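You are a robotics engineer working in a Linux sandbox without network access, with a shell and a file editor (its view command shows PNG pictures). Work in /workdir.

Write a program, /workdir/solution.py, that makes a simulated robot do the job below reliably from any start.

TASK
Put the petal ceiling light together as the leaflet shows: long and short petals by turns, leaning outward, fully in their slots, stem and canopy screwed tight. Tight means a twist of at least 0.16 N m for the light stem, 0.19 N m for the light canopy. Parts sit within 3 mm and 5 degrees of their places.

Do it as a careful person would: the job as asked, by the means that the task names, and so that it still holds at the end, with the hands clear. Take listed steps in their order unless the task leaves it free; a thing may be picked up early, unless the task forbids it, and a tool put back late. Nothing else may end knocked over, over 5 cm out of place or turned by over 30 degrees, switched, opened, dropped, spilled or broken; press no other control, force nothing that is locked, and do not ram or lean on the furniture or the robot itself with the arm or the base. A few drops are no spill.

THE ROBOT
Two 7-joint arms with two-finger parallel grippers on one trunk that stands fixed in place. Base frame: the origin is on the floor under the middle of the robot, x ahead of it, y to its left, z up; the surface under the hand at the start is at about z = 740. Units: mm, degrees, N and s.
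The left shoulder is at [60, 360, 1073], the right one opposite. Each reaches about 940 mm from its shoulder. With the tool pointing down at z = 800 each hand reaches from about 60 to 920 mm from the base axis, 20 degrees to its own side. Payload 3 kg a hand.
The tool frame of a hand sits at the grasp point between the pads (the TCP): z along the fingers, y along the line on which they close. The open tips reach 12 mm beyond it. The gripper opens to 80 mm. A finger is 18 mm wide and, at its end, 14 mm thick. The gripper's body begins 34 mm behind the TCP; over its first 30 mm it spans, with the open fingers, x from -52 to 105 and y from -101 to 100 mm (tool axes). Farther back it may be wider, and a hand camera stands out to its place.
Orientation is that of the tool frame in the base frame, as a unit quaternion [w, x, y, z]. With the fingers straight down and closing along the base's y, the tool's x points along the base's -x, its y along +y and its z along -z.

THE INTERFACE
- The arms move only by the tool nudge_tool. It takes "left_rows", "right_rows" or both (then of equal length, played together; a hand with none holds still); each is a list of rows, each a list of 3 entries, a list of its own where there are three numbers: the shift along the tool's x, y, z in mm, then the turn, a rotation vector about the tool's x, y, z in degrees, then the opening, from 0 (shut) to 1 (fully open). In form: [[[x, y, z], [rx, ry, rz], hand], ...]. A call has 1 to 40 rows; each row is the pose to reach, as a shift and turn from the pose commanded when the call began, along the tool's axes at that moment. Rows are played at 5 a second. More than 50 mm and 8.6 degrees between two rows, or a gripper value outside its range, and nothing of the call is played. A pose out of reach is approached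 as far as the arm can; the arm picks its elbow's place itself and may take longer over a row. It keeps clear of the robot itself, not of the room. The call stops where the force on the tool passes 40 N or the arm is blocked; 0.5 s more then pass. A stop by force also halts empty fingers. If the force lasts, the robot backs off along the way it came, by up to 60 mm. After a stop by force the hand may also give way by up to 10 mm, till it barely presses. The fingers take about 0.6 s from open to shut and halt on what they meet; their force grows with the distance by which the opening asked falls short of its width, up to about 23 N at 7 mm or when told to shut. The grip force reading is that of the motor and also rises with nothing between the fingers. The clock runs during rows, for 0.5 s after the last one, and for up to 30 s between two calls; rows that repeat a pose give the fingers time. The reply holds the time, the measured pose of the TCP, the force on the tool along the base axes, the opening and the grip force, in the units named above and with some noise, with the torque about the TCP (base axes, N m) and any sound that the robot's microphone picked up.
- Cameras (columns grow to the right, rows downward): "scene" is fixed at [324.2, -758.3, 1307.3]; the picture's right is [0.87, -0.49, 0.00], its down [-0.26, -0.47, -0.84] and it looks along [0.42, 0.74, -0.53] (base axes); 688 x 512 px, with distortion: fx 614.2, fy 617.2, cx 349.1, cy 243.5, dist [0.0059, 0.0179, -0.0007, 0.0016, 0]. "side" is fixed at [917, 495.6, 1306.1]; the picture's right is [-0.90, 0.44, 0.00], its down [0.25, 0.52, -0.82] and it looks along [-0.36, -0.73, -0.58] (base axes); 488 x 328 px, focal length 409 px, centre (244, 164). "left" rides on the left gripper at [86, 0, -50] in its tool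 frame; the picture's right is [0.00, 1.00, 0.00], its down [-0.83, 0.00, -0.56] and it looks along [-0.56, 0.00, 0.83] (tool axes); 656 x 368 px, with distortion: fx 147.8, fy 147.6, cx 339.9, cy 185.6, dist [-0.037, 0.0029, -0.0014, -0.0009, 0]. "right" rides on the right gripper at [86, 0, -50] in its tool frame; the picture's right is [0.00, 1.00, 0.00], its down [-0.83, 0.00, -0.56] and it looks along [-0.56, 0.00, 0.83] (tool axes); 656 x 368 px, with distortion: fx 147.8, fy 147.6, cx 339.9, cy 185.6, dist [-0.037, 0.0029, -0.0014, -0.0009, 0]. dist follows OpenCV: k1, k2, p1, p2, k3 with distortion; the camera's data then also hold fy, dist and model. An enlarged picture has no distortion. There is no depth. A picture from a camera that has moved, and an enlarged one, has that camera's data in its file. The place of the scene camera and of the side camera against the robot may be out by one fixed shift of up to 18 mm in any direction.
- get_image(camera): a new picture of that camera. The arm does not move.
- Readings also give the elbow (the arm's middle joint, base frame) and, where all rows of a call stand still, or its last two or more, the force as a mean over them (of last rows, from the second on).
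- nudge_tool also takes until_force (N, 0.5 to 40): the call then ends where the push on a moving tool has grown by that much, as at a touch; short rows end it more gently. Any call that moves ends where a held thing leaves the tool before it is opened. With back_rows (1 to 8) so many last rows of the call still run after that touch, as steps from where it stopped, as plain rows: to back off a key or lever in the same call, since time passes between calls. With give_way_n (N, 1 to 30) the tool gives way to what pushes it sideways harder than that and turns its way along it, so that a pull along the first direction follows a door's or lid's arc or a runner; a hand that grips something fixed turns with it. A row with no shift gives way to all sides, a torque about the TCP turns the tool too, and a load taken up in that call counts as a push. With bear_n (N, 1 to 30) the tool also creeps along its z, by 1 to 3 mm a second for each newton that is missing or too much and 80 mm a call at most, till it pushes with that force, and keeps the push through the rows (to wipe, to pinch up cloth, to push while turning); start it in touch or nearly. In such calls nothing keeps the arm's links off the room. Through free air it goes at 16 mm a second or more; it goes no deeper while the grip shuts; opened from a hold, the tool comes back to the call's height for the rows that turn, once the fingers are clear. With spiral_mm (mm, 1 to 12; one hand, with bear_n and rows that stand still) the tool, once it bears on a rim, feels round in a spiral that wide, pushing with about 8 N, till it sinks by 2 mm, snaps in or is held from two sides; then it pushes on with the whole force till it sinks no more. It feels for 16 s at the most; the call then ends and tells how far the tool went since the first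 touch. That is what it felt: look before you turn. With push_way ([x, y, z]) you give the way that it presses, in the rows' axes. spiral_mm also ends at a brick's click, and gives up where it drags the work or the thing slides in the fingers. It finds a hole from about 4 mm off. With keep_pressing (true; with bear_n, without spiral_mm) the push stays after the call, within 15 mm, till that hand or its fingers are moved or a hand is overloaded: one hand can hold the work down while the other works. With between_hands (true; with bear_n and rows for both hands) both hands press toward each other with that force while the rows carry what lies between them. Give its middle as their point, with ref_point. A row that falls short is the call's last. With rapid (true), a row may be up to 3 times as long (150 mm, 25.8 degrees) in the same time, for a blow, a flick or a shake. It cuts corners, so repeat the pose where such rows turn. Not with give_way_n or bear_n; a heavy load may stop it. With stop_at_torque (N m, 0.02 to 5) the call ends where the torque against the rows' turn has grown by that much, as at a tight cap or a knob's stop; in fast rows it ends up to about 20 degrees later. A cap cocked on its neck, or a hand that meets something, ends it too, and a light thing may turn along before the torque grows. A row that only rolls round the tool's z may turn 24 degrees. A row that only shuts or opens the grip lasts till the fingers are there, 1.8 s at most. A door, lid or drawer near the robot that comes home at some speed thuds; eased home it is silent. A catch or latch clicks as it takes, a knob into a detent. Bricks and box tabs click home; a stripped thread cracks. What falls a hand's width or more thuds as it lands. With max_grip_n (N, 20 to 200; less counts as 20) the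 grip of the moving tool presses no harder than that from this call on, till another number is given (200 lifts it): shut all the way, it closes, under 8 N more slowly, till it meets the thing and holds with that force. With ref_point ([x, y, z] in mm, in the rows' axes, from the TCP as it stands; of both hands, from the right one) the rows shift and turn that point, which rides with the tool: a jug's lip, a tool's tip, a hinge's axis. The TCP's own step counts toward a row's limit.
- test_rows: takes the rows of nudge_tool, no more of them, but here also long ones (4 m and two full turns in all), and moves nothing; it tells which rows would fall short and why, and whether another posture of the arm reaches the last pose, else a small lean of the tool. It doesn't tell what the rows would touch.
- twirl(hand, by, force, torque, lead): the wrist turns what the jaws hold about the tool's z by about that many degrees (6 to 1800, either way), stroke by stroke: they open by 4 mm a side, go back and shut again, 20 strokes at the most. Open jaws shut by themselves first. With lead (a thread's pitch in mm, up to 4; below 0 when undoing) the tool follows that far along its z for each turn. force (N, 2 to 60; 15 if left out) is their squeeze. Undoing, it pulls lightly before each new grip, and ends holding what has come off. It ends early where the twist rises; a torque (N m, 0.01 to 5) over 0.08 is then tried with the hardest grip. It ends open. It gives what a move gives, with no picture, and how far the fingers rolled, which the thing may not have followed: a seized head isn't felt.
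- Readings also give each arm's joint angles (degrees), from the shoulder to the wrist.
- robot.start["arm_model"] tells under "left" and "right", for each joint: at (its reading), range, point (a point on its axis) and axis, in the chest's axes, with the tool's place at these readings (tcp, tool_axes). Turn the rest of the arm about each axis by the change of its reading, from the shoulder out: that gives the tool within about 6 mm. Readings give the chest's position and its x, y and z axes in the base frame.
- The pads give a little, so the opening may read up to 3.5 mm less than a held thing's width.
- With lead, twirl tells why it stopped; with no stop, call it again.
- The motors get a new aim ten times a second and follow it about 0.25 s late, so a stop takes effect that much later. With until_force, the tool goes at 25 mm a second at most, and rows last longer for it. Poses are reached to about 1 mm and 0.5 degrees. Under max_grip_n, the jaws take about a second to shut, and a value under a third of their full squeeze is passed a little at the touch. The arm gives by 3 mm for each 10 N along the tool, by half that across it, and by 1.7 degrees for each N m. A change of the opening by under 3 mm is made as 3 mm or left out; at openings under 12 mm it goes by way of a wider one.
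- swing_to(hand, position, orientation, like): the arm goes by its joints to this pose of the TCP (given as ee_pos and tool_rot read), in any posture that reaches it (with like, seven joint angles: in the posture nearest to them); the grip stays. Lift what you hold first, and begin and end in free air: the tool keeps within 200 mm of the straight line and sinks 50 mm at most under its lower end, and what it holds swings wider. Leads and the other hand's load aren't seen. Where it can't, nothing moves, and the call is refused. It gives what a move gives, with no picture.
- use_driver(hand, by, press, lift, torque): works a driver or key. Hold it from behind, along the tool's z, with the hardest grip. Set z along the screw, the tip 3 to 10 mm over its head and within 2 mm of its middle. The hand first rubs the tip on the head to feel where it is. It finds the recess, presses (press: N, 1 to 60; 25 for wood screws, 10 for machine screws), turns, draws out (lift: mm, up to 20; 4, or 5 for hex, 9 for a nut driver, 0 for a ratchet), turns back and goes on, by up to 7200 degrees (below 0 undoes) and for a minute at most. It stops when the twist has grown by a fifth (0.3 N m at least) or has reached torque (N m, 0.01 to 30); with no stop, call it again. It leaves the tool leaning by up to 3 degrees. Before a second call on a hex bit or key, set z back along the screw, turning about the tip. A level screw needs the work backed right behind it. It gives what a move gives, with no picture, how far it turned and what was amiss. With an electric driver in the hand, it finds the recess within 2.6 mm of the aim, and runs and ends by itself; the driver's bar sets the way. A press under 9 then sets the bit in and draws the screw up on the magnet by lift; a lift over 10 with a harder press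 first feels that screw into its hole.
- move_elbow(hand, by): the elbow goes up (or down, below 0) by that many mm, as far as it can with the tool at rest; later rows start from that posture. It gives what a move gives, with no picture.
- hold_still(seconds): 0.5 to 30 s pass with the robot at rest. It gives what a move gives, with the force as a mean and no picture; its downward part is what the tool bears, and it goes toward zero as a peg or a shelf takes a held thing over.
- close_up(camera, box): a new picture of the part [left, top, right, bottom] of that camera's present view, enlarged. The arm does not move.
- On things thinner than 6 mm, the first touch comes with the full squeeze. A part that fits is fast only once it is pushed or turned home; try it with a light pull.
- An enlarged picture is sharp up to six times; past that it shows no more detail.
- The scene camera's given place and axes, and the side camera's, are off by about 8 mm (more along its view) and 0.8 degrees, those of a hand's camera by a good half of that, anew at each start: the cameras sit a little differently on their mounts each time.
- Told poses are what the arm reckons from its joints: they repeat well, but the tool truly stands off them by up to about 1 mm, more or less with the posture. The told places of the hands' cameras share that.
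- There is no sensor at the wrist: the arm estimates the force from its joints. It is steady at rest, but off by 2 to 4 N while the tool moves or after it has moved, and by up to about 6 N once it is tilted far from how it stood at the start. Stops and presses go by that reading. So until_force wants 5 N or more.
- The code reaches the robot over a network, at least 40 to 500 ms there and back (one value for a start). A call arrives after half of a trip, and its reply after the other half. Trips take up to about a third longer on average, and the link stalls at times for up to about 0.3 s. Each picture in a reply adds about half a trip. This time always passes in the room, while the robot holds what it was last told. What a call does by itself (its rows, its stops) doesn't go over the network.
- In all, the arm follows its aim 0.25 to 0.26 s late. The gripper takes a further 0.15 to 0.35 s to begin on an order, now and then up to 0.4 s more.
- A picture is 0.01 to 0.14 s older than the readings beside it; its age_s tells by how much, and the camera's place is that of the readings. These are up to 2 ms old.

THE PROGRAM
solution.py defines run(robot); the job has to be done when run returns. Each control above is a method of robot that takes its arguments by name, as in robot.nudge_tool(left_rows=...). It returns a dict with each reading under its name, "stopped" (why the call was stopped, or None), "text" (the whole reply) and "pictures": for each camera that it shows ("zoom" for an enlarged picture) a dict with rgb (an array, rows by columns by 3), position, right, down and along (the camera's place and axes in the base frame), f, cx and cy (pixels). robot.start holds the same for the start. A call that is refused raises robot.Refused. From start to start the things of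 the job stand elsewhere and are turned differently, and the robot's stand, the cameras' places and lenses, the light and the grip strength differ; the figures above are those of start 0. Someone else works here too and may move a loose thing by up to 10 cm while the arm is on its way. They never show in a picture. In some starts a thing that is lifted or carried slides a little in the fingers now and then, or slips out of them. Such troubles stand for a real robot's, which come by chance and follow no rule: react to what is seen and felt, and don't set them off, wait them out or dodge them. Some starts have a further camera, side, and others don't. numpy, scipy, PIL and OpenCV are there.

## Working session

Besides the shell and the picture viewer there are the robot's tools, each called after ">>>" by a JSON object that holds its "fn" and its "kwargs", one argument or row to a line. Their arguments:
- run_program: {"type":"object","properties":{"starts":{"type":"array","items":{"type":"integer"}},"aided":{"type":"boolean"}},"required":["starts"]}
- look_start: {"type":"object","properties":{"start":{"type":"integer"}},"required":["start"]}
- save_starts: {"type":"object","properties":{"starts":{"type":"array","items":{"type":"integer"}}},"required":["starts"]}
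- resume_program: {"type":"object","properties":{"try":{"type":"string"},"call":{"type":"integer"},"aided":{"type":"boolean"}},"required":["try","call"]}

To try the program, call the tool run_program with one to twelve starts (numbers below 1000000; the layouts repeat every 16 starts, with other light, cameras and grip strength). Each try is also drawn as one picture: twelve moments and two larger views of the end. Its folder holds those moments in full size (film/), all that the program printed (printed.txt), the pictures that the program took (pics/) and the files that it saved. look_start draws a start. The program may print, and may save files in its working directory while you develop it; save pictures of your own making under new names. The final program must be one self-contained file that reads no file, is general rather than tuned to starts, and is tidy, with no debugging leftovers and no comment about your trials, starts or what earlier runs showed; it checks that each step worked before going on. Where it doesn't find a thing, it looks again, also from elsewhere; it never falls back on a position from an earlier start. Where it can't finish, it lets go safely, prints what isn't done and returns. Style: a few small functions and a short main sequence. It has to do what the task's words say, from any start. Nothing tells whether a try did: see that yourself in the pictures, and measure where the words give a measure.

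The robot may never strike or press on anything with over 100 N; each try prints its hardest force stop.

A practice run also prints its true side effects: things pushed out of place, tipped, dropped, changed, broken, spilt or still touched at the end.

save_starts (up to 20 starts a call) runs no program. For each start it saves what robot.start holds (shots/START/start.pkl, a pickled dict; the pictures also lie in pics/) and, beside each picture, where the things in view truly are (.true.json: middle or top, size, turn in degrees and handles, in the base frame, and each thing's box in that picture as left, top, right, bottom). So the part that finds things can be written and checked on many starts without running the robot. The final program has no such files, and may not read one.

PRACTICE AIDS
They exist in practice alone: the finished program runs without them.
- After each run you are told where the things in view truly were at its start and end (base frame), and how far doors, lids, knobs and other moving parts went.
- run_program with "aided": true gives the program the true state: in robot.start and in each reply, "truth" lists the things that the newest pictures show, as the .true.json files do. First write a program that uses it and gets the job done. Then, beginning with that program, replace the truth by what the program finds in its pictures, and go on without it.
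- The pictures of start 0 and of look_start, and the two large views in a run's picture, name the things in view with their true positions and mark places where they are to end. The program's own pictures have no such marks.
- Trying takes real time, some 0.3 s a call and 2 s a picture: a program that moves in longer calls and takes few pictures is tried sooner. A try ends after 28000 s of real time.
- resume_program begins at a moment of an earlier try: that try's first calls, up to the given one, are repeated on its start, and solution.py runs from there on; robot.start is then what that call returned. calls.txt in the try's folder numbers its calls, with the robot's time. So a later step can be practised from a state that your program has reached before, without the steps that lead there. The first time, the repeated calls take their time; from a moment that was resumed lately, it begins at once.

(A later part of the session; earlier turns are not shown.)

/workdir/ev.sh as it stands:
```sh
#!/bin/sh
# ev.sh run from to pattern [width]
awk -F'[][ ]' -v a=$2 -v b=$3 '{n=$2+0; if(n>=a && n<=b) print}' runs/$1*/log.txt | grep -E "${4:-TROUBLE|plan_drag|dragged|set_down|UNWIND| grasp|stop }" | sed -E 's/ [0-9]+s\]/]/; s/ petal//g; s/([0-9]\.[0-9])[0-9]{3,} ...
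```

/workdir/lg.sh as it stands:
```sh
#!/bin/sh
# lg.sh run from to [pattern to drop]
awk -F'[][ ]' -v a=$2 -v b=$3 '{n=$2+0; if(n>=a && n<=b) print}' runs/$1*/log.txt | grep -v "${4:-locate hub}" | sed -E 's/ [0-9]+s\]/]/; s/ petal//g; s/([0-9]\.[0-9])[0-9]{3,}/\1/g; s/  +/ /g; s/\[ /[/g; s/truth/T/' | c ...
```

>>> {"fn": "run_program", "kwargs": {
  "starts": [191,186,177,179,181,183,188,190]
}}

```text
start 191: the program ran to its end; ended at 2640 s after 1152 calls; force stops 0; side effects: none; picture: runs/039_start191/film.png
truly, at the start (base frame, mm): ceiling light hub middle [677.0, 34.0, 772.0], turned 15.0 degrees; long brass petal middle [515.0, -334.0, 748.0], turned -141.0 degrees; long brass petal middle [521.0, -268.0, 813.0], turned -82.0 degrees; long brass petal middle [518.0, -206.0, 753.0], turned 64.0 degrees; long brass petal middle [644.0, -252.0, 813.0], turned -82.0 degrees; long brass petal middle [705.0, -243.0, 813.0], turned -82.0 degrees; short copper petal middle [809.0, 172.0, 797.0], turned 90.0 degrees; short copper petal middle [747.0, 172.0, 797.0], turned 90.0 degrees; short copper petal middle [685.0, 172.0, 797.0], turned 90.0 degrees; short copper petal middle [623.0, 172.0, 797.0], turned 90.0 degrees; short copper petal middle [450.0, 12.0, 746.0], turned -119.0 degrees; opal light ring middle [538.0, 286.0, 755.0], turned -135.0 degrees; light stem middle [791.0, -30.0, 817.0], turned 89.0 degrees; light canopy middle [766.0, -100.0, 766.0], turned -125.0 degrees; miniature lamp middle [635.0, 325.0, 757.0], turned -94.0 degrees; miniature yellow cushion middle [565.0, 425.0, 753.0], turned -91.0 degrees
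truly, at the end (base frame, mm): ceiling light hub middle [679.0, 38.0, 772.0], turned -1.0 degrees; long brass petal middle [741.0, 83.0, 818.0], turned 35.0 degrees; long brass petal middle [602.0, 39.0, 818.0], turned 179.0 degrees; long brass petal middle [740.0, -7.0, 818.0], turned -37.0 degrees; long brass petal middle [654.0, -34.0, 818.0], turned -109.0 degrees; long brass petal middle [656.0, 111.0, 818.0], turned 107.0 degrees; short copper petal middle [745.0, 38.0, 801.0], turned -1.0 degrees; short copper petal middle [700.0, 101.0, 801.0], turned 71.0 degrees; short copper petal middle [625.0, 0.0, 801.0], turned -145.0 degrees; short copper petal middle [626.0, 78.0, 801.0], turned 143.0 degrees; short copper petal middle [698.0, -25.0, 801.0], turned -73.0 degrees; opal light ring middle [679.0, 38.0, 781.0], turned -99.0 degrees; light stem middle [679.0, 38.0, 865.0], turned -168.0 degrees; light canopy middle [679.0, 38.0, 944.0], turned 142.0 degrees; miniature orange cushion middle [555.0, 500.0, 753.0], turned -92.0 degrees; miniature yellow cushion middle [565.0, 425.0, 753.0], turned -91.0 degrees
calls 1152 elb21 t2640 cpu409 mem437 [1, 5, 5, 1, 1] ['730:long petal is not in left hand']

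start 186: the program ran to its end; ended at 3079 s after 1313 calls; force stops 0; side effects: none; picture: runs/039_start186/film.png
truly, at the start (base frame, mm): ceiling light hub middle [592.0, -42.0, 772.0], turned -127.0 degrees; long brass petal middle [441.0, -98.0, 746.0], turned -101.0 degrees; long brass petal middle [656.0, -281.0, 813.0], turned -91.0 degrees; long brass petal middle [718.0, -282.0, 813.0], turned -91.0 degrees; long brass petal middle [780.0, -283.0, 813.0], turned -91.0 degrees; long brass petal middle [842.0, -285.0, 813.0], turned -91.0 degrees; short copper petal middle [937.0, 260.0, 752.0], turned -159.0 degrees; short copper petal middle [781.0, 211.0, 773.0], turned 73.0 degrees; short copper petal middle [653.0, 140.0, 748.0], turned 171.0 degrees; short copper petal middle [638.0, 220.0, 797.0], turned 91.0 degrees; short copper petal middle [581.0, 122.0, 746.0], turned -134.0 degrees; opal light ring middle [719.0, -72.0, 755.0], turned 148.0 degrees; light stem middle [826.0, -64.0, 817.0], turned 94.0 degrees; light canopy middle [831.0, -144.0, 766.0], turned 94.0 degrees; miniature lamp middle [685.0, 325.0, 757.0], turned -94.0 degrees; copper petal block middle [700.0, 223.0, 751.0], turned 91.0 degrees
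truly, at the end (base frame, mm): ceiling light hub middle [594.0, -40.0, 772.0], turned -140.0 degrees; long brass petal middle [529.0, 1.0, 818.0], turned 148.0 degrees; long brass petal middle [622.0, -110.0, 818.0], turned -68.0 degrees; long brass petal middle [612.0, 34.0, 818.0], turned 76.0 degrees; long brass petal middle [670.0, -34.0, 818.0], turned 4.0 degrees; long brass petal middle [535.0, -89.0, 818.0], turned -140.0 degrees; short copper petal middle [650.0, -74.0, 801.0], turned -32.0 degrees; short copper petal middle [569.0, 22.0, 801.0], turned 112.0 degrees; short copper petal middle [644.0, 3.0, 801.0], turned 40.0 degrees; short copper petal middle [528.0, -44.0, 801.0], turned -176.0 degrees; short copper petal middle [578.0, -104.0, 801.0], turned -104.0 degrees; opal light ring middle [594.0, -40.0, 781.0], turned -163.0 degrees; light stem middle [594.0, -40.0, 865.0], turned -168.0 degrees; light canopy middle [594.0, -40.0, 944.0], turned 150.0 degrees
calls 1313 elb33 t3079 cpu983 mem403 [1, 5, 5, 1, 1] ['284:short petal is not in left hand', '650:short petal cannot be looked at']

start 177: the program ran to its end; ended at 2236 s after 1000 calls; force stops 0; side effects: none; picture: runs/039_start177/film.png
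truly, at the start (base frame, mm): ceiling light hub middle [597.0, -24.0, 772.0], turned -98.0 degrees; long brass petal middle [519.0, -331.0, 746.0], turned 97.0 degrees; long brass petal middle [674.0, -198.0, 767.0], turned -171.0 degrees; long brass petal middle [735.0, -292.0, 813.0], turned -90.0 degrees; long brass petal middle [797.0, -292.0, 813.0], turned -90.0 degrees; long brass petal middle [782.0, -442.0, 746.0], turned 56.0 degrees; short copper petal middle [803.0, 180.0, 797.0], turned 98.0 degrees; short copper petal middle [742.0, 171.0, 797.0], turned 98.0 degrees; short copper petal middle [681.0, 162.0, 797.0], turned 98.0 degrees; short copper petal middle [740.0, 42.0, 748.0], turned 120.0 degrees; short copper petal middle [552.0, 163.0, 773.0], turned -54.0 degrees; opal light ring middle [733.0, -103.0, 755.0], turned -4.0 degrees; light stem middle [840.0, -80.0, 817.0], turned 90.0 degrees; light canopy middle [840.0, -160.0, 766.0], turned 90.0 degrees; copper petal block middle [680.0, 164.0, 751.0], turned 98.0 degrees; miniature lamp middle [685.0, 275.0, 757.0], turned -94.0 degrees
truly, at the end (base frame, mm): ceiling light hub middle [599.0, -28.0, 772.0], turned -106.0 degrees; long brass petal middle [675.0, -25.0, 818.0], turned 2.0 degrees; long brass petal middle [536.0, 15.0, 818.0], turned 146.0 degrees; long brass petal middle [539.0, -75.0, 818.0], turned -142.0 degrees; long brass petal middle [620.0, 46.0, 818.0], turned 74.0 degrees; long brass petal middle [625.0, -99.0, 818.0], turned -70.0 degrees; short copper petal middle [653.0, -65.0, 801.0], turned -34.0 degrees; short copper petal middle [581.0, -91.0, 801.0], turned -106.0 degrees; short copper petal middle [533.0, -30.0, 801.0], turned -178.0 degrees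; short copper petal middle [651.0, 13.0, 801.0], turned 38.0 degrees; short copper petal middle [576.0, 34.0, 801.0], turned 110.0 degrees; opal light ring middle [600.0, -28.0, 781.0], turned 47.0 degrees; light stem middle [599.0, -28.0, 865.0], turned 165.0 degrees; light canopy middle [599.0, -28.0, 944.0], turned -41.0 degrees
calls 1000 elb25 t2236 cpu425 mem368 [1, 5, 5, 1, 1] []

start 179: the program ran to its end; ended at 2314 s after 1035 calls; force stops 0; side effects: none; picture: runs/039_start179/film.png
truly, at the start (base frame, mm): ceiling light hub middle [688.0, -16.0, 772.0], turned -91.0 degrees; long brass petal middle [548.0, -193.0, 746.0], turned 83.0 degrees; long brass petal middle [668.0, -166.0, 746.0], turned 10.0 degrees; long brass petal middle [711.0, -274.0, 813.0], turned -88.0 degrees; long brass petal middle [773.0, -272.0, 813.0], turned -88.0 degrees; long brass petal middle [835.0, -269.0, 813.0], turned -88.0 degrees; short copper petal middle [807.0, 229.0, 773.0], turned -120.0 degrees; short copper petal middle [735.0, 75.0, 748.0], turned -36.0 degrees; short copper petal middle [717.0, 215.0, 797.0], turned 84.0 degrees; short copper petal middle [655.0, 222.0, 797.0], turned 84.0 degrees; short copper petal middle [591.0, 283.0, 751.0], turned 52.0 degrees; opal light ring middle [575.0, 44.0, 755.0], turned 65.0 degrees; light stem middle [840.0, -30.0, 817.0], turned 90.0 degrees; light canopy middle [821.0, -122.0, 766.0], turned -135.0 degrees; miniature lamp middle [685.0, 325.0, 757.0], turned -94.0 degrees; copper petal block middle [717.0, 218.0, 751.0], turned 84.0 degrees
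truly, at the end (base frame, mm): ceiling light hub middle [689.0, -12.0, 772.0], turned -103.0 degrees; long brass petal middle [672.0, -86.0, 818.0], turned -103.0 degrees; long brass petal middle [747.0, 38.0, 818.0], turned 41.0 degrees; long brass petal middle [660.0, 58.0, 818.0], turned 113.0 degrees; long brass petal middle [613.0, -18.0, 818.0], turned -175.0 degrees; long brass petal middle [755.0, -51.0, 818.0], turned -31.0 degrees; short copper petal middle [755.0, -6.0, 801.0], turned 5.0 degrees; short copper petal middle [715.0, -72.0, 801.0], turned -67.0 degrees; short copper petal middle [633.0, 22.0, 801.0], turned 149.0 degrees; short copper petal middle [640.0, -55.0, 801.0], turned -139.0 degrees; short copper petal middle [705.0, 53.0, 801.0], turned 77.0 degrees; opal light ring middle [689.0, -12.0, 781.0], turned -155.0 degrees; light stem middle [689.0, -12.0, 865.0], turned -154.0 degrees; light canopy middle [689.0, -12.0, 944.0], turned -75.0 degrees
calls 1035 elb30 t2314 cpu479 mem455 [1, 5, 5, 1, 1] []

start 181: the program ran to its end; ended at 2650 s after 1230 calls; force stops 0; side effects: none; picture: runs/039_start181/film.png
truly, at the start (base frame, mm): ceiling light hub middle [669.0, -119.0, 772.0], turned -101.0 degrees; long brass petal middle [480.0, -263.0, 751.0], turned 99.0 degrees; long brass petal middle [563.0, -327.0, 753.0], turned -149.0 degrees; long brass petal middle [676.0, -289.0, 813.0], turned -95.0 degrees; long brass petal middle [738.0, -295.0, 813.0], turned -95.0 degrees; long brass petal middle [799.0, -301.0, 813.0], turned -95.0 degrees; short copper petal middle [882.0, 159.0, 748.0], turned 96.0 degrees; short copper petal middle [747.0, 122.0, 797.0], turned 90.0 degrees; short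 copper petal middle [685.0, 122.0, 797.0], turned 90.0 degrees; short copper petal middle [606.0, 238.0, 746.0], turned -158.0 degrees; short copper petal middle [458.0, 115.0, 746.0], turned -169.0 degrees; opal light ring middle [484.0, -60.0, 755.0], turned -134.0 degrees; light stem middle [790.0, -80.0, 817.0], turned 90.0 degrees; light canopy middle [780.0, -146.0, 766.0], turned -11.0 degrees; miniature lamp middle [635.0, 275.0, 757.0], turned -94.0 degrees; copper petal block middle [685.0, 125.0, 751.0], turned 90.0 degrees
truly, at the end (base frame, mm): ceiling light hub middle [670.0, -116.0, 772.0], turned -115.0 degrees; long brass petal middle [746.0, -125.0, 818.0], turned -7.0 degrees; long brass petal middle [702.0, -47.0, 818.0], turned 65.0 degrees; long brass petal middle [603.0, -153.0, 818.0], turned -151.0 degrees; long brass petal middle [614.0, -65.0, 818.0], turned 137.0 degrees; long brass petal middle [685.0, -191.0, 818.0], turned -79.0 degrees; short copper petal middle [728.0, -84.0, 801.0], turned 29.0 degrees; short copper petal middle [604.0, -109.0, 801.0], turned 173.0 degrees; short copper petal middle [657.0, -51.0, 801.0], turned 101.0 degrees; short copper petal middle [719.0, -160.0, 801.0], turned -43.0 degrees; short copper petal middle [642.0, -176.0, 801.0], turned -115.0 degrees; opal light ring middle [670.0, -116.0, 781.0], turned 60.0 degrees; light stem middle [670.0, -116.0, 865.0], turned 139.0 degrees; light canopy middle [670.0, -116.0, 944.0], turned -24.0 degrees; miniature orange cushion middle [555.0, 450.0, 753.0], turned -92.0 degrees
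calls 1230 elb26 t2650 cpu576 mem415 [1, 5, 5, 1, 1] ['188:canopy is not in right hand']

start 183: the program ran to its end; ended at 2699 s after 1291 calls; force stops 0; side effects: none; picture: runs/039_start183/film.png
truly, at the start (base frame, mm): ceiling light hub middle [589.0, 22.0, 772.0], turned -85.0 degrees; long brass petal middle [492.0, -227.0, 748.0], turned -114.0 degrees; long brass petal middle [550.0, -121.0, 748.0], turned 69.0 degrees; long brass petal middle [719.0, -70.0, 748.0], turned 170.0 degrees; long brass petal middle [747.0, -192.0, 813.0], turned -90.0 degrees; long brass petal middle [809.0, -192.0, 813.0], turned -90.0 degrees; short copper petal middle [864.0, 275.0, 747.0], turned 82.0 degrees; short copper petal middle [722.0, 302.0, 748.0], turned 14.0 degrees; short copper petal middle [621.0, 131.0, 746.0], turned 0.0 degrees; short copper petal middle [579.0, 223.0, 773.0], turned 87.0 degrees; short copper petal middle [419.0, 266.0, 746.0], turned -103.0 degrees; opal light ring middle [728.0, 79.0, 755.0], turned 171.0 degrees; light stem middle [790.0, 20.0, 817.0], turned 90.0 degrees; light canopy middle [790.0, -60.0, 766.0], turned 90.0 degrees; brass petal block middle [685.0, -184.0, 751.0], turned -90.0 degrees; miniature lamp middle [635.0, 375.0, 757.0], turned -94.0 degrees
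truly, at the end (base frame, mm): ceiling light hub middle [591.0, 21.0, 772.0], turned -93.0 degrees; long brass petal middle [665.0, 40.0, 818.0], turned 15.0 degrees; long brass petal middle [543.0, -38.0, 818.0], turned -129.0 degrees; long brass petal middle [632.0, -43.0, 818.0], turned -57.0 degrees; long brass petal middle [520.0, 48.0, 818.0], turned 159.0 degrees; long brass petal middle [595.0, 97.0, 818.0], turned 87.0 degrees; short copper petal middle [555.0, 76.0, 801.0], turned 123.0 degrees; short copper petal middle [653.0, -2.0, 801.0], turned -21.0 degrees; short copper petal middle [588.0, -45.0, 801.0], turned -93.0 degrees; short copper petal middle [633.0, 72.0, 801.0], turned 51.0 degrees; short copper petal middle [527.0, 4.0, 801.0], turned -165.0 degrees; opal light ring middle [591.0, 21.0, 781.0], turned -160.0 degrees; light stem middle [591.0, 21.0, 865.0], turned -85.0 degrees; light canopy middle [591.0, 21.0, 944.0], turned -117.0 degrees; miniature orange cushion middle [555.0, 550.0, 753.0], turned -92.0 degrees; miniature yellow cushion middle [565.0, 475.0, 753.0], turned -91.0 degrees
calls 1291 elb28 t2699 cpu649 mem464 [1, 5, 5, 1, 1] ['681:long petal slipped from between fingers', '706:long petal is not in right hand']

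start 188: the program ran to its end; ended at 3640 s after 1383 calls; force stops 0; side effects: none; picture: runs/039_start188/film.png
truly, at the start (base frame, mm): ceiling light hub middle [672.0, 61.0, 772.0], turned 17.0 degrees; long brass petal middle [548.0, -285.0, 746.0], turned 145.0 degrees; long brass petal middle [619.0, -128.0, 764.0], turned -142.0 degrees; long brass petal middle [655.0, -204.0, 813.0], turned -93.0 degrees; long brass petal middle [716.0, -207.0, 813.0], turned -93.0 degrees; long brass petal middle [778.0, -211.0, 813.0], turned -93.0 degrees; short copper petal middle [846.0, 314.0, 746.0], turned 165.0 degrees; short copper petal middle [745.0, 342.0, 748.0], turned 142.0 degrees; short copper petal middle [691.0, 165.0, 748.0], turned -139.0 degrees; short copper petal middle [451.0, 77.0, 746.0], turned -36.0 degrees; short copper petal middle [519.0, 193.0, 748.0], turned 133.0 degrees; opal light ring middle [790.0, 100.0, 763.0], turned 90.0 degrees; light stem middle [790.0, 20.0, 817.0], turned 90.0 degrees; light canopy middle [790.0, -60.0, 766.0], turned 90.0 degrees; miniature lamp middle [635.0, 375.0, 757.0], turned -94.0 degrees; copper petal block middle [685.0, 225.0, 751.0], turned 90.0 degrees
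truly, at the end (base frame, mm): ceiling light hub middle [673.0, 63.0, 772.0], turned 9.0 degrees; long brass petal middle [727.0, 117.0, 818.0], turned 45.0 degrees; long brass petal middle [741.0, 28.0, 818.0], turned -27.0 degrees; long brass petal middle [598.0, 51.0, 818.0], turned -171.0 degrees; long brass petal middle [638.0, 131.0, 818.0], turned 117.0 degrees; long brass petal middle [661.0, -12.0, 818.0], turned -99.0 degrees; short copper petal middle [683.0, 128.0, 801.0], turned 81.0 degrees; short copper petal middle [703.0, 4.0, 801.0], turned -63.0 degrees; short copper petal middle [738.0, 74.0, 801.0], turned 9.0 degrees; short copper petal middle [626.0, 16.0, 801.0], turned -135.0 degrees; short copper petal middle [614.0, 93.0, 801.0], turned 153.0 degrees; opal light ring middle [674.0, 63.0, 781.0], turned 23.0 degrees; light stem middle [673.0, 63.0, 865.0], turned 35.0 degrees; light canopy middle [673.0, 63.0, 944.0], turned -157.0 degrees; miniature orange cushion middle [555.0, 550.0, 753.0], turned -92.0 degrees; miniature yellow cushion middle [565.0, 475.0, 753.0], turned -91.0 degrees
calls 1383 elb42 t3640 cpu1103 mem474 [1, 5, 5, 1, 1] ['574:no grasp is free on short petal', '598:short petal cannot be passed to other ha', '978:long petal is not in right hand']

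start 190: the program ran to its end; ended at 2412 s after 1021 calls; force stops 0; side effects: none; picture: runs/039_start190/film.png
truly, at the start (base frame, mm): ceiling light hub middle [568.0, -3.0, 772.0], turned 21.0 degrees; long brass petal middle [451.0, -187.0, 746.0], turned -36.0 degrees; long brass petal middle [673.0, -142.0, 813.0], turned -90.0 degrees; long brass petal middle [778.0, -220.0, 746.0], turned -154.0 degrees; long brass petal middle [797.0, -142.0, 813.0], turned -90.0 degrees; long brass petal middle [859.0, -142.0, 813.0], turned -90.0 degrees; short copper petal middle [814.0, 275.0, 797.0], turned 81.0 degrees; short copper petal middle [753.0, 285.0, 797.0], turned 81.0 degrees; short copper petal middle [733.0, 109.0, 748.0], turned -5.0 degrees; short copper petal middle [662.0, 97.0, 746.0], turned 39.0 degrees; short copper petal middle [560.0, 95.0, 746.0], turned 29.0 degrees; opal light ring middle [734.0, 24.0, 755.0], turned 64.0 degrees; light stem middle [840.0, 70.0, 817.0], turned 90.0 degrees; light canopy middle [840.0, -10.0, 766.0], turned 90.0 degrees; copper petal block middle [692.0, 297.0, 751.0], turned 81.0 degrees; miniature lamp middle [685.0, 425.0, 757.0], turned -94.0 degrees
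truly, at the end (base frame, mm): ceiling light hub middle [569.0, -3.0, 772.0], turned 13.0 degrees; long brass petal middle [519.0, -61.0, 818.0], turned -131.0 degrees; long brass petal middle [608.0, -69.0, 818.0], turned -59.0 degrees; long brass petal middle [643.0, 14.0, 818.0], turned 13.0 degrees; long brass petal middle [499.0, 27.0, 818.0], turned 157.0 degrees; long brass petal middle [576.0, 73.0, 818.0], turned 85.0 degrees; short copper petal middle [505.0, -18.0, 801.0], turned -167.0 degrees; short copper petal middle [535.0, 54.0, 801.0], turned 121.0 degrees; short copper petal middle [612.0, 47.0, 801.0], turned 49.0 degrees; short copper petal middle [630.0, -29.0, 801.0], turned -23.0 degrees; short copper petal middle [563.0, -69.0, 801.0], turned -95.0 degrees; opal light ring middle [568.0, -3.0, 781.0], turned 165.0 degrees; light stem middle [569.0, -3.0, 865.0], turned -147.0 degrees; light canopy middle [569.0, -3.0, 944.0], turned -117.0 degrees; miniature orange cushion middle [605.0, 600.0, 753.0], turned -92.0 degrees
calls 1021 elb19 t2412 cpu410 mem356 [1, 5, 5, 1, 1] []
```

```bash
cd /workdir; for r in runs/039_*; do echo "== $r"; grep -E "hub_follows|  check |sound|heard|crack|thud" $r/log.txt | grep -v "  check " | cut -c1-170; grep "  check " $r/log.txt | tail -10 | awk '{print $NF}' | tr '\n' ' '; echo; tail -3 $r/printed.txt | cut -c1-200; done; grep -il "crack" runs/039_*/*.txt
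```

```text
== runs/039_start177
[890 1789s]   hub_follows False [-1.8 -1.4  0.   0.  -0.  -4. ] [596.4 -23.6 915.3] [0.13, -0.12, 0.5]
[986 2210s]   hub_follows True [ 0.5 -1.5  0.   0.  -0.  -4.5] [598.  -25.7 955.4] [0.01, 0.01, 0.25]
s0.97 s0.94 s0.84 s0.81 s0.91 s0.92 s0.79 s0.91 s0.66 s0.80 
calls 1000 elb25 t2236 cpu425 mem368 [1, 5, 5, 1, 1] []
== runs/039_start179
[946 2004s]   hub_follows True [ 0.7  1.7  0.  -0.  -0.  -7. ] [689.3 -14.4 914.8] [-0.13, 0.31, 0.49]
[1020 2285s]   hub_follows True [ 1.1  1.8  0.   0.  -0.  -4.5] [689.4 -13.6 955.1] [0.1, 0.12, 0.67]
s0.85 s0.97 s0.91 s0.76 s0.99 s0.90 s0.76 s0.86 s0.73 s0.86 
calls 1035 elb30 t2314 cpu479 mem455 [1, 5, 5, 1, 1] []
== runs/039_start181
[1144 2332s]   hub_follows False [ 1.8  1.6 -0.  -0.  -0.  -4. ] [ 668.9 -120.9  915.2] [-0.18, -0.03, 0.18]
[1214 2621s]   hub_follows True [ 2.2  0.6  0.   0.  -0.  -8.5] [ 670.4 -117.6  955.1] [0.19, 0.04, 0.55]
s0.81 s0.78 s0.92 s0.77 s0.92 s0.87 s0.64 s0.75 s0.86 s0.72 
calls 1230 elb26 t2650 cpu576 mem415 [1, 5, 5, 1, 1] ['188:canopy is not in right hand']
== runs/039_start183
[1192 2344s]   hub_follows False [-0.1  0.5  0.1  0.   0.  -1. ] [590.1  20.  915.6] [-0.01, 0.12, 0.35]
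[1270 2654s]   hub_follows True [ 1.4 -1.7  0.1 -0.   0.  -7. ] [590.5  21.5 955.7] [-0.07, -0.03, 0.74]
s0.97 s0.90 s0.94 s0.89 s0.93 s0.96 s0.95 s0.81 s0.87 s0.85 
calls 1291 elb28 t2699 cpu649 mem464 [1, 5, 5, 1, 1] ['681:long petal slipped from between fingers', '706:long petal is not in right hand']
== runs/039_start186
[284 545s]   note nudge_tool heard: thud
[1197 2687s]   hub_follows True [ 1.9  1.2  0.   0.  -0.  -6.5] [593.5 -41.4 913.8] [-0.09, -0.12, 0.38]
[1297 3051s]   hub_follows True [ 0.7  1.3  0.1 -0.   0.  -6. ] [594.8 -39.7 954.9] [-0.33, 0.07, 0.52]
s0.84 s0.95 s0.75 s0.89 s0.91 s0.81 s0.75 s0.94 s0.95 s0.76 
calls 1313 elb33 t3079 cpu983 mem403 [1, 5, 5, 1, 1] ['284:short petal is not in left hand', '650:short petal cannot be looked at']
== runs/039_start188
[1292 3233s]   hub_follows False [ 0.4 -1.1  0.   0.  -0.  -3. ] [672.5  59.3 915.3] [0.06, 0.05, 0.13]
[1363 3589s]   hub_follows True [ 0.6  2.3  0.   0.  -0.  -5.5] [672.5  61.9 955.4] [0.29, 0.4, 0.5]
s0.96 s0.75 s0.84 s0.87 s0.87 s0.83 s0.66 s0.78 s0.90 s0.86 
calls 1383 elb42 t3640 cpu1103 mem474 [1, 5, 5, 1, 1] ['574:no grasp is free on short petal', '598:short petal cannot be passed to other ha', '978:long petal is not in right hand']
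== runs/039_start190
[928 2013s]   hub_follows False [ 0.1  0.3 -0.   0.   0.  -0.5] [567.3  -2.7 914.6] [0.05, -0.11, 0.24]
[1007 2382s]   hub_follows True [ 0.3 -0.9  0.1  0.  -0.  -8. ] [569.4  -1.6 953.1] [-0.22, -0.13, 0.47]
s0.78 s0.90 s0.95 s0.68 s0.87 s0.97 s0.69 s0.75 s0.80 s0.93 
calls 1021 elb19 t2412 cpu410 mem356 [1, 5, 5, 1, 1] []
== runs/039_start191
[730 1458s]   note nudge_tool heard: thud
[1057 2261s]   hub_follows False [ 2.   0.8  0.   0.  -0.  -3.5] [676.5  33.5 915.3] [0.1, 0.28, 0.1]
[1131 2588s]   hub_follows True [  3.2   0.1   0.    0.   -0.  -12.5] [678.4  36.2 955.2] [-0.03, 0.05, 0.63]
s0.99 s0.99 s0.91 s0.92 s0.89 s0.95 s0.76 s0.86 s0.87 s0.95 
calls 1152 elb21 t2640 cpu409 mem437 [1, 5, 5, 1, 1] ['730:long petal is not in left hand']
```

View /workdir/runs/039_start186/film.png

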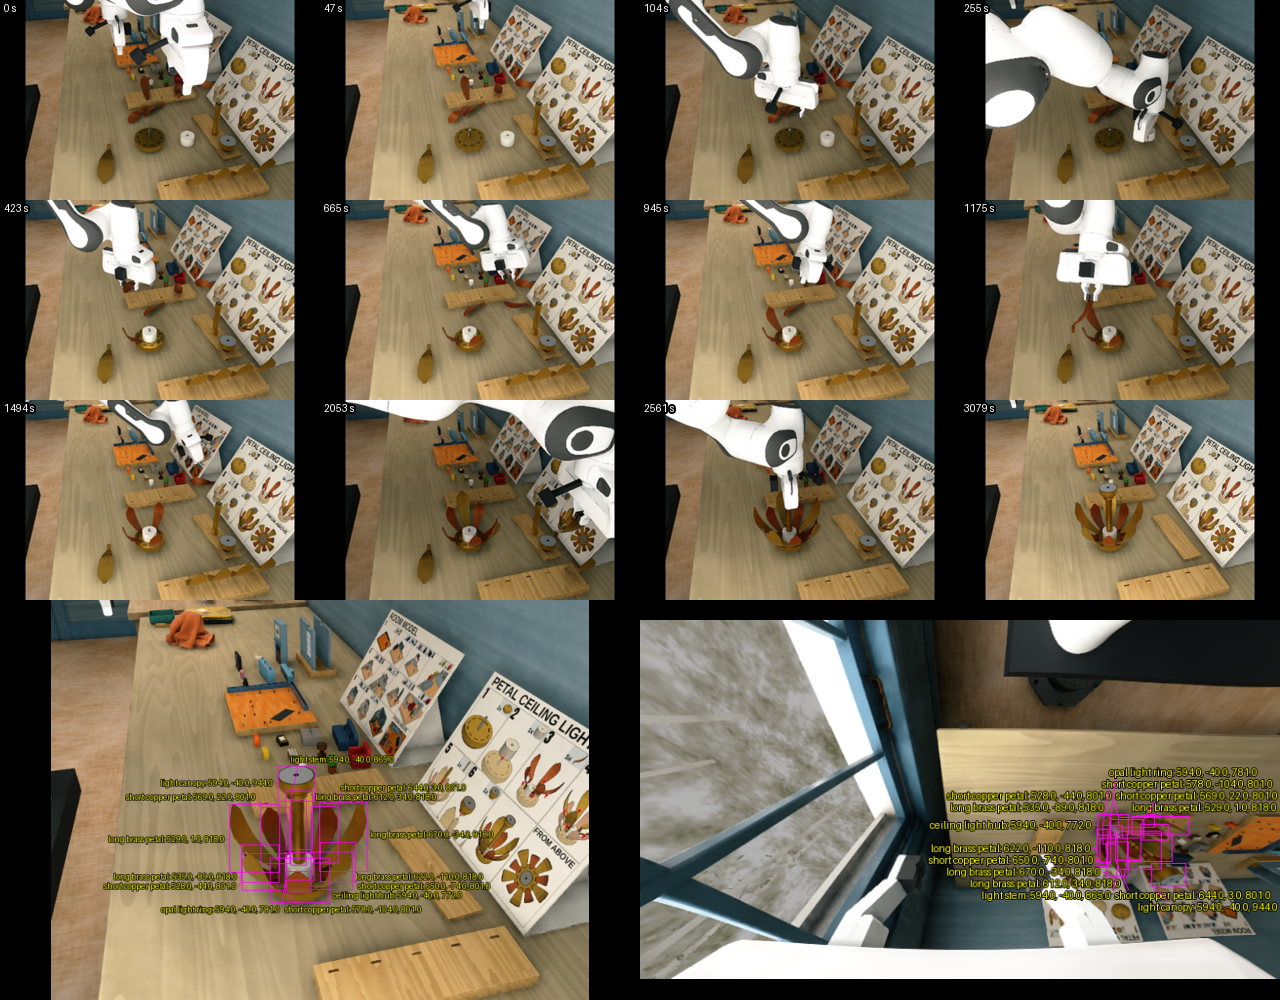

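```bash
cd /workdir && ./ev.sh 039_start188 480 1000 'TROUBLE|chose|plan_drag|dragged|grasp|meet|set_down|closed|note|UNWIND' 190 | head -70; echo; ./lg.sh 039_start183 660 712 'touch' 170 | head -40
```

```text
[495] closed right 2.7 [1.3, -0.1, 3.8]
[529] chose mount short[717 160 748] left
[541] plan_drag left short[717 161 748] inf [0.75, 0.48, -0.46] [-15.6 -9. ] open 0.0 at [750.1 157.8 749.8] [-0. -0.1 -1. ] swing -0.0
[558] dragged [-16.3 -8.1 0.2] [-1. -0. 1.] s0.96
[560] chose mount short[701 153 749] right
[574] plan_drag right short[701 151 748] inf [0.75, 0.47, -0.46] None
[574] TROUBLE Trouble no grasp is free on the short
[574] chose mount short[701 151 748] left
[586] grasp w13/21@-14 tilt7 c2.6 8.7
[586] plan_drag left short[701 152 748] 8.7 [0.75, 0.47, -0.46] None
[594] closed left 12.3 [-0.8, 1.3, 0.8]
[598] TROUBLE Trouble the short cannot be passed to the other hand
[598] set_down short[734 204 864]
[609] chose mount short[400 -39 747] right
[620] grasp w39/51@46 tilt15 c0.3 4.6
[630] closed right 38.4 [0.7, -2.4, 0.3]
[633] meet Fw2/22@79 tilt69 c0.8 [514.6 -231. 903.4] giver [-0. 0.9 -0.3] taker [-0.4 -0.8 -0.4]
[652] closed left 2.6 [0.5, 5.7, 0.3]
[686] chose mount long[655 -205 812] right
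[698] grasp Fw2/22@107 tilt6 c0.1 0.1
[706] closed right 2.9 [-1.3, 0.6, 2.2]
[737] chose mount long[717 -208 812] right
[742] grasp Fw2/22@107 tilt6 c0.3 0.4
[750] closed right 2.7 [0.1, 1.5, 0.7]
[783] chose mount long[779 -211 812] right
[789] grasp Fw2/22@107 tilt6 c0.9 1.0
[797] closed right 2.9 [-1.4, -0.4, 0.6]
[828] chose mount long[548 -286 747] right
[834] grasp w43/55@42 tilt0 c0.9 5.2
[842] closed right 42.4 [-0.8, -2.4, 2.6]
[846] meet Fw2/22@107 tilt64 c0.1 [426.1 -231.7 828.2] giver [-0.2 0.9 -0.4] taker [-0.4 -0.8 -0.4]
[864] closed left 2.9 [0.1, 4.3, 0.6]
[898] chose move_aside stem[791 21 817] left
[903] grasp w22/36@119 tilt15 c1.0 5.5
[912] closed left 21.6 [-0.9, 1.6, 1.7]
[916] set_down stem[792 20 971]
[930] chose mount long[619 -128 764] left
[935] grasp w2/20@107 tilt11 c0.9 8.6
[935] plan_drag left long[619 -127 764] 8.6 [0.12, 0.98, -0.14] [18. 31.2] open 0.0 at [563.6 -123.3 746. ] [-0.1 0. -1. ] swing -0.0
[952] dragged [24.8 26.5 -17.2] [-70. 39. -12.] s0.88
[954] chose mount long[644 -101 746] right
[966] grasp w43/55@40 tilt30 c1.9 7.9
[976] closed right 41.4 [-0.7, -2.2, 2.9]
[978] TROUBLE Lost the long is not in the right hand

[660] locate long[583 96 819] [1.4 -0.2 -0.8 0.2 2.4 0.1] s0.87
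[661] locate hub [0.3 0. -0. ] yaw22.9 s0.92 
[661] seat [-1.4 0. 0.6] 2.4
[661] done [('ri', 1), ('sh', 5), ('lo', 2), ('st', 0), ('ca', 0)] cpu363
[661] INSTALL long
[661] chose mount long[550 -122 748] left
[673] locate long[550 -121 748] [0.7 -1. 0.2 0.1 -0.1 0.1] s0.95
[673] grasp w13/25@-14 tilt2 c2.4 7.5
[681] TROUBLE Trouble the long slipped from between the fingers @ assemble install mount bring pick
[681] INSTALL long
[681] chose mount long[550 -121 747] right
[694] locate long[542 -101 746] [9.4 -18.4 -3.4 31.4 5.9 16.8] s0.98
[694] grasp w43/55@40 tilt15 c0.9 6.5
[704] closed right 42.4 [0.2, 1.2, -0.5]
[706] stop nudge_tool ['right_rows'] stopped in row 11 (right hand): the held thing left the tool; the commanded pose is now the measured one
[706] TROUBLE Lost the long is not in the right hand @ mount bring pick lift move follow play lose
```

```bash
cd /workdir && ./lg.sh 039_start181 170 200 'xxxx' 170 | head -20; echo; ./lg.sh 039_start191 712 732 'xxxx' 170 | head -20; echo; ./lg.sh 039_start186 262 286 'xxxx' 170 | head -20
```

```text
[170] locate hub [-0.3 0.5 0. ] yaw43.4 s0.85 
[170] seat [-0.2 -0.3 -0.1] 0.2
[170] done [('ri', 1), ('sh', 0), ('lo', 0), ('st', 0), ('ca', 0)] cpu111
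[170] INSTALL short
[170] chose move_aside canopy[781 -147 765] right
[174] locate canopy[781 -147 766] [0.2 -0.2 0.9 0.2 0.3 0. ] s0.74
[174] grasp w56/70@29 tilt15 c1.0 5.3
[182] touch left [0.4 -0.4 0.1] [2.1, -0.4, 0.4]
[183] closed right 55.3 [2.3, -0.5, -0.5]
[186] held right 0 True [0.5 -0.8 0.4 1.1 0.3 -0. ] s0.66 gap55.3
[186] set_down canopy[782 -148 920]
[188] stop nudge_tool ['right_rows'] stopped in row 11 (right hand): the held thing left the tool; the commanded pose is now the measured one
[188] TROUBLE Lost the canopy is not in the right hand @ set_down travel follow_route follow play lose

[713] locate long[488 -95 746] [-0.5 -1.1 -0.6 0.7 0.1 1.1] s0.96
[713] grasp w48/60@69 tilt0 c0.3 4.4
[723] touch left [-0.1 0. 0.1] [0.6, 0.1, -0.4]
[724] closed left 47.2 [0.6, 0.1, -0.3]
[727] held left 0 True [0.3 -0.1 -0. 0.3 -0.3 -0.1] s0.80 gap47.2
[727] meet Fw2/22@107 tilt69 c1.2 [424.2 239.4 873.5] giver [-0.4 -0.9 -0.3] taker [-0.4 0.8 -0.4]
[730] stop nudge_tool ['left_rows'] stopped in row 9 (left hand): the held thing left the tool; the commanded pose is now the measured one
[730] note nudge_tool heard: thud
[730] TROUBLE Lost the long is not in the left hand @ hand_over meet travel follow_route follow play lose

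[266] locate short[593 -108 801] [1.7 -0.1 -0.6 0. 2.1 0.4] s0.88
[267] locate hub [-0.3 -0.5 0. ] yaw17.2 s0.76 
[267] seat [-0.4 0. 0.3] 2.0
[267] done [('ri', 1), ('sh', 2), ('lo', 0), ('st', 0), ('ca', 0)] cpu150
[267] INSTALL short
[267] chose mount short[781 211 773] left
[276] locate short[781 210 773] [-0. 0.3 -0.3 -0.5 -0.2 -0.6] s0.98
[276] grasp w13/25@-9 tilt3 c0.0 4.6
[281] touch left [-0. 0.3 0.5] [-0.9, 2.9, -0.2]
[282] closed left 12.2 [-1.0, 2.8, -0.1]
[284] stop nudge_tool ['left_rows'] stopped in row 17 (left hand): the held thing left the tool; the commanded pose is now the measured one
[284] note nudge_tool heard: thud
[284] TROUBLE Lost the short is not in the left hand @ mount bring pick lift move follow play lose
```

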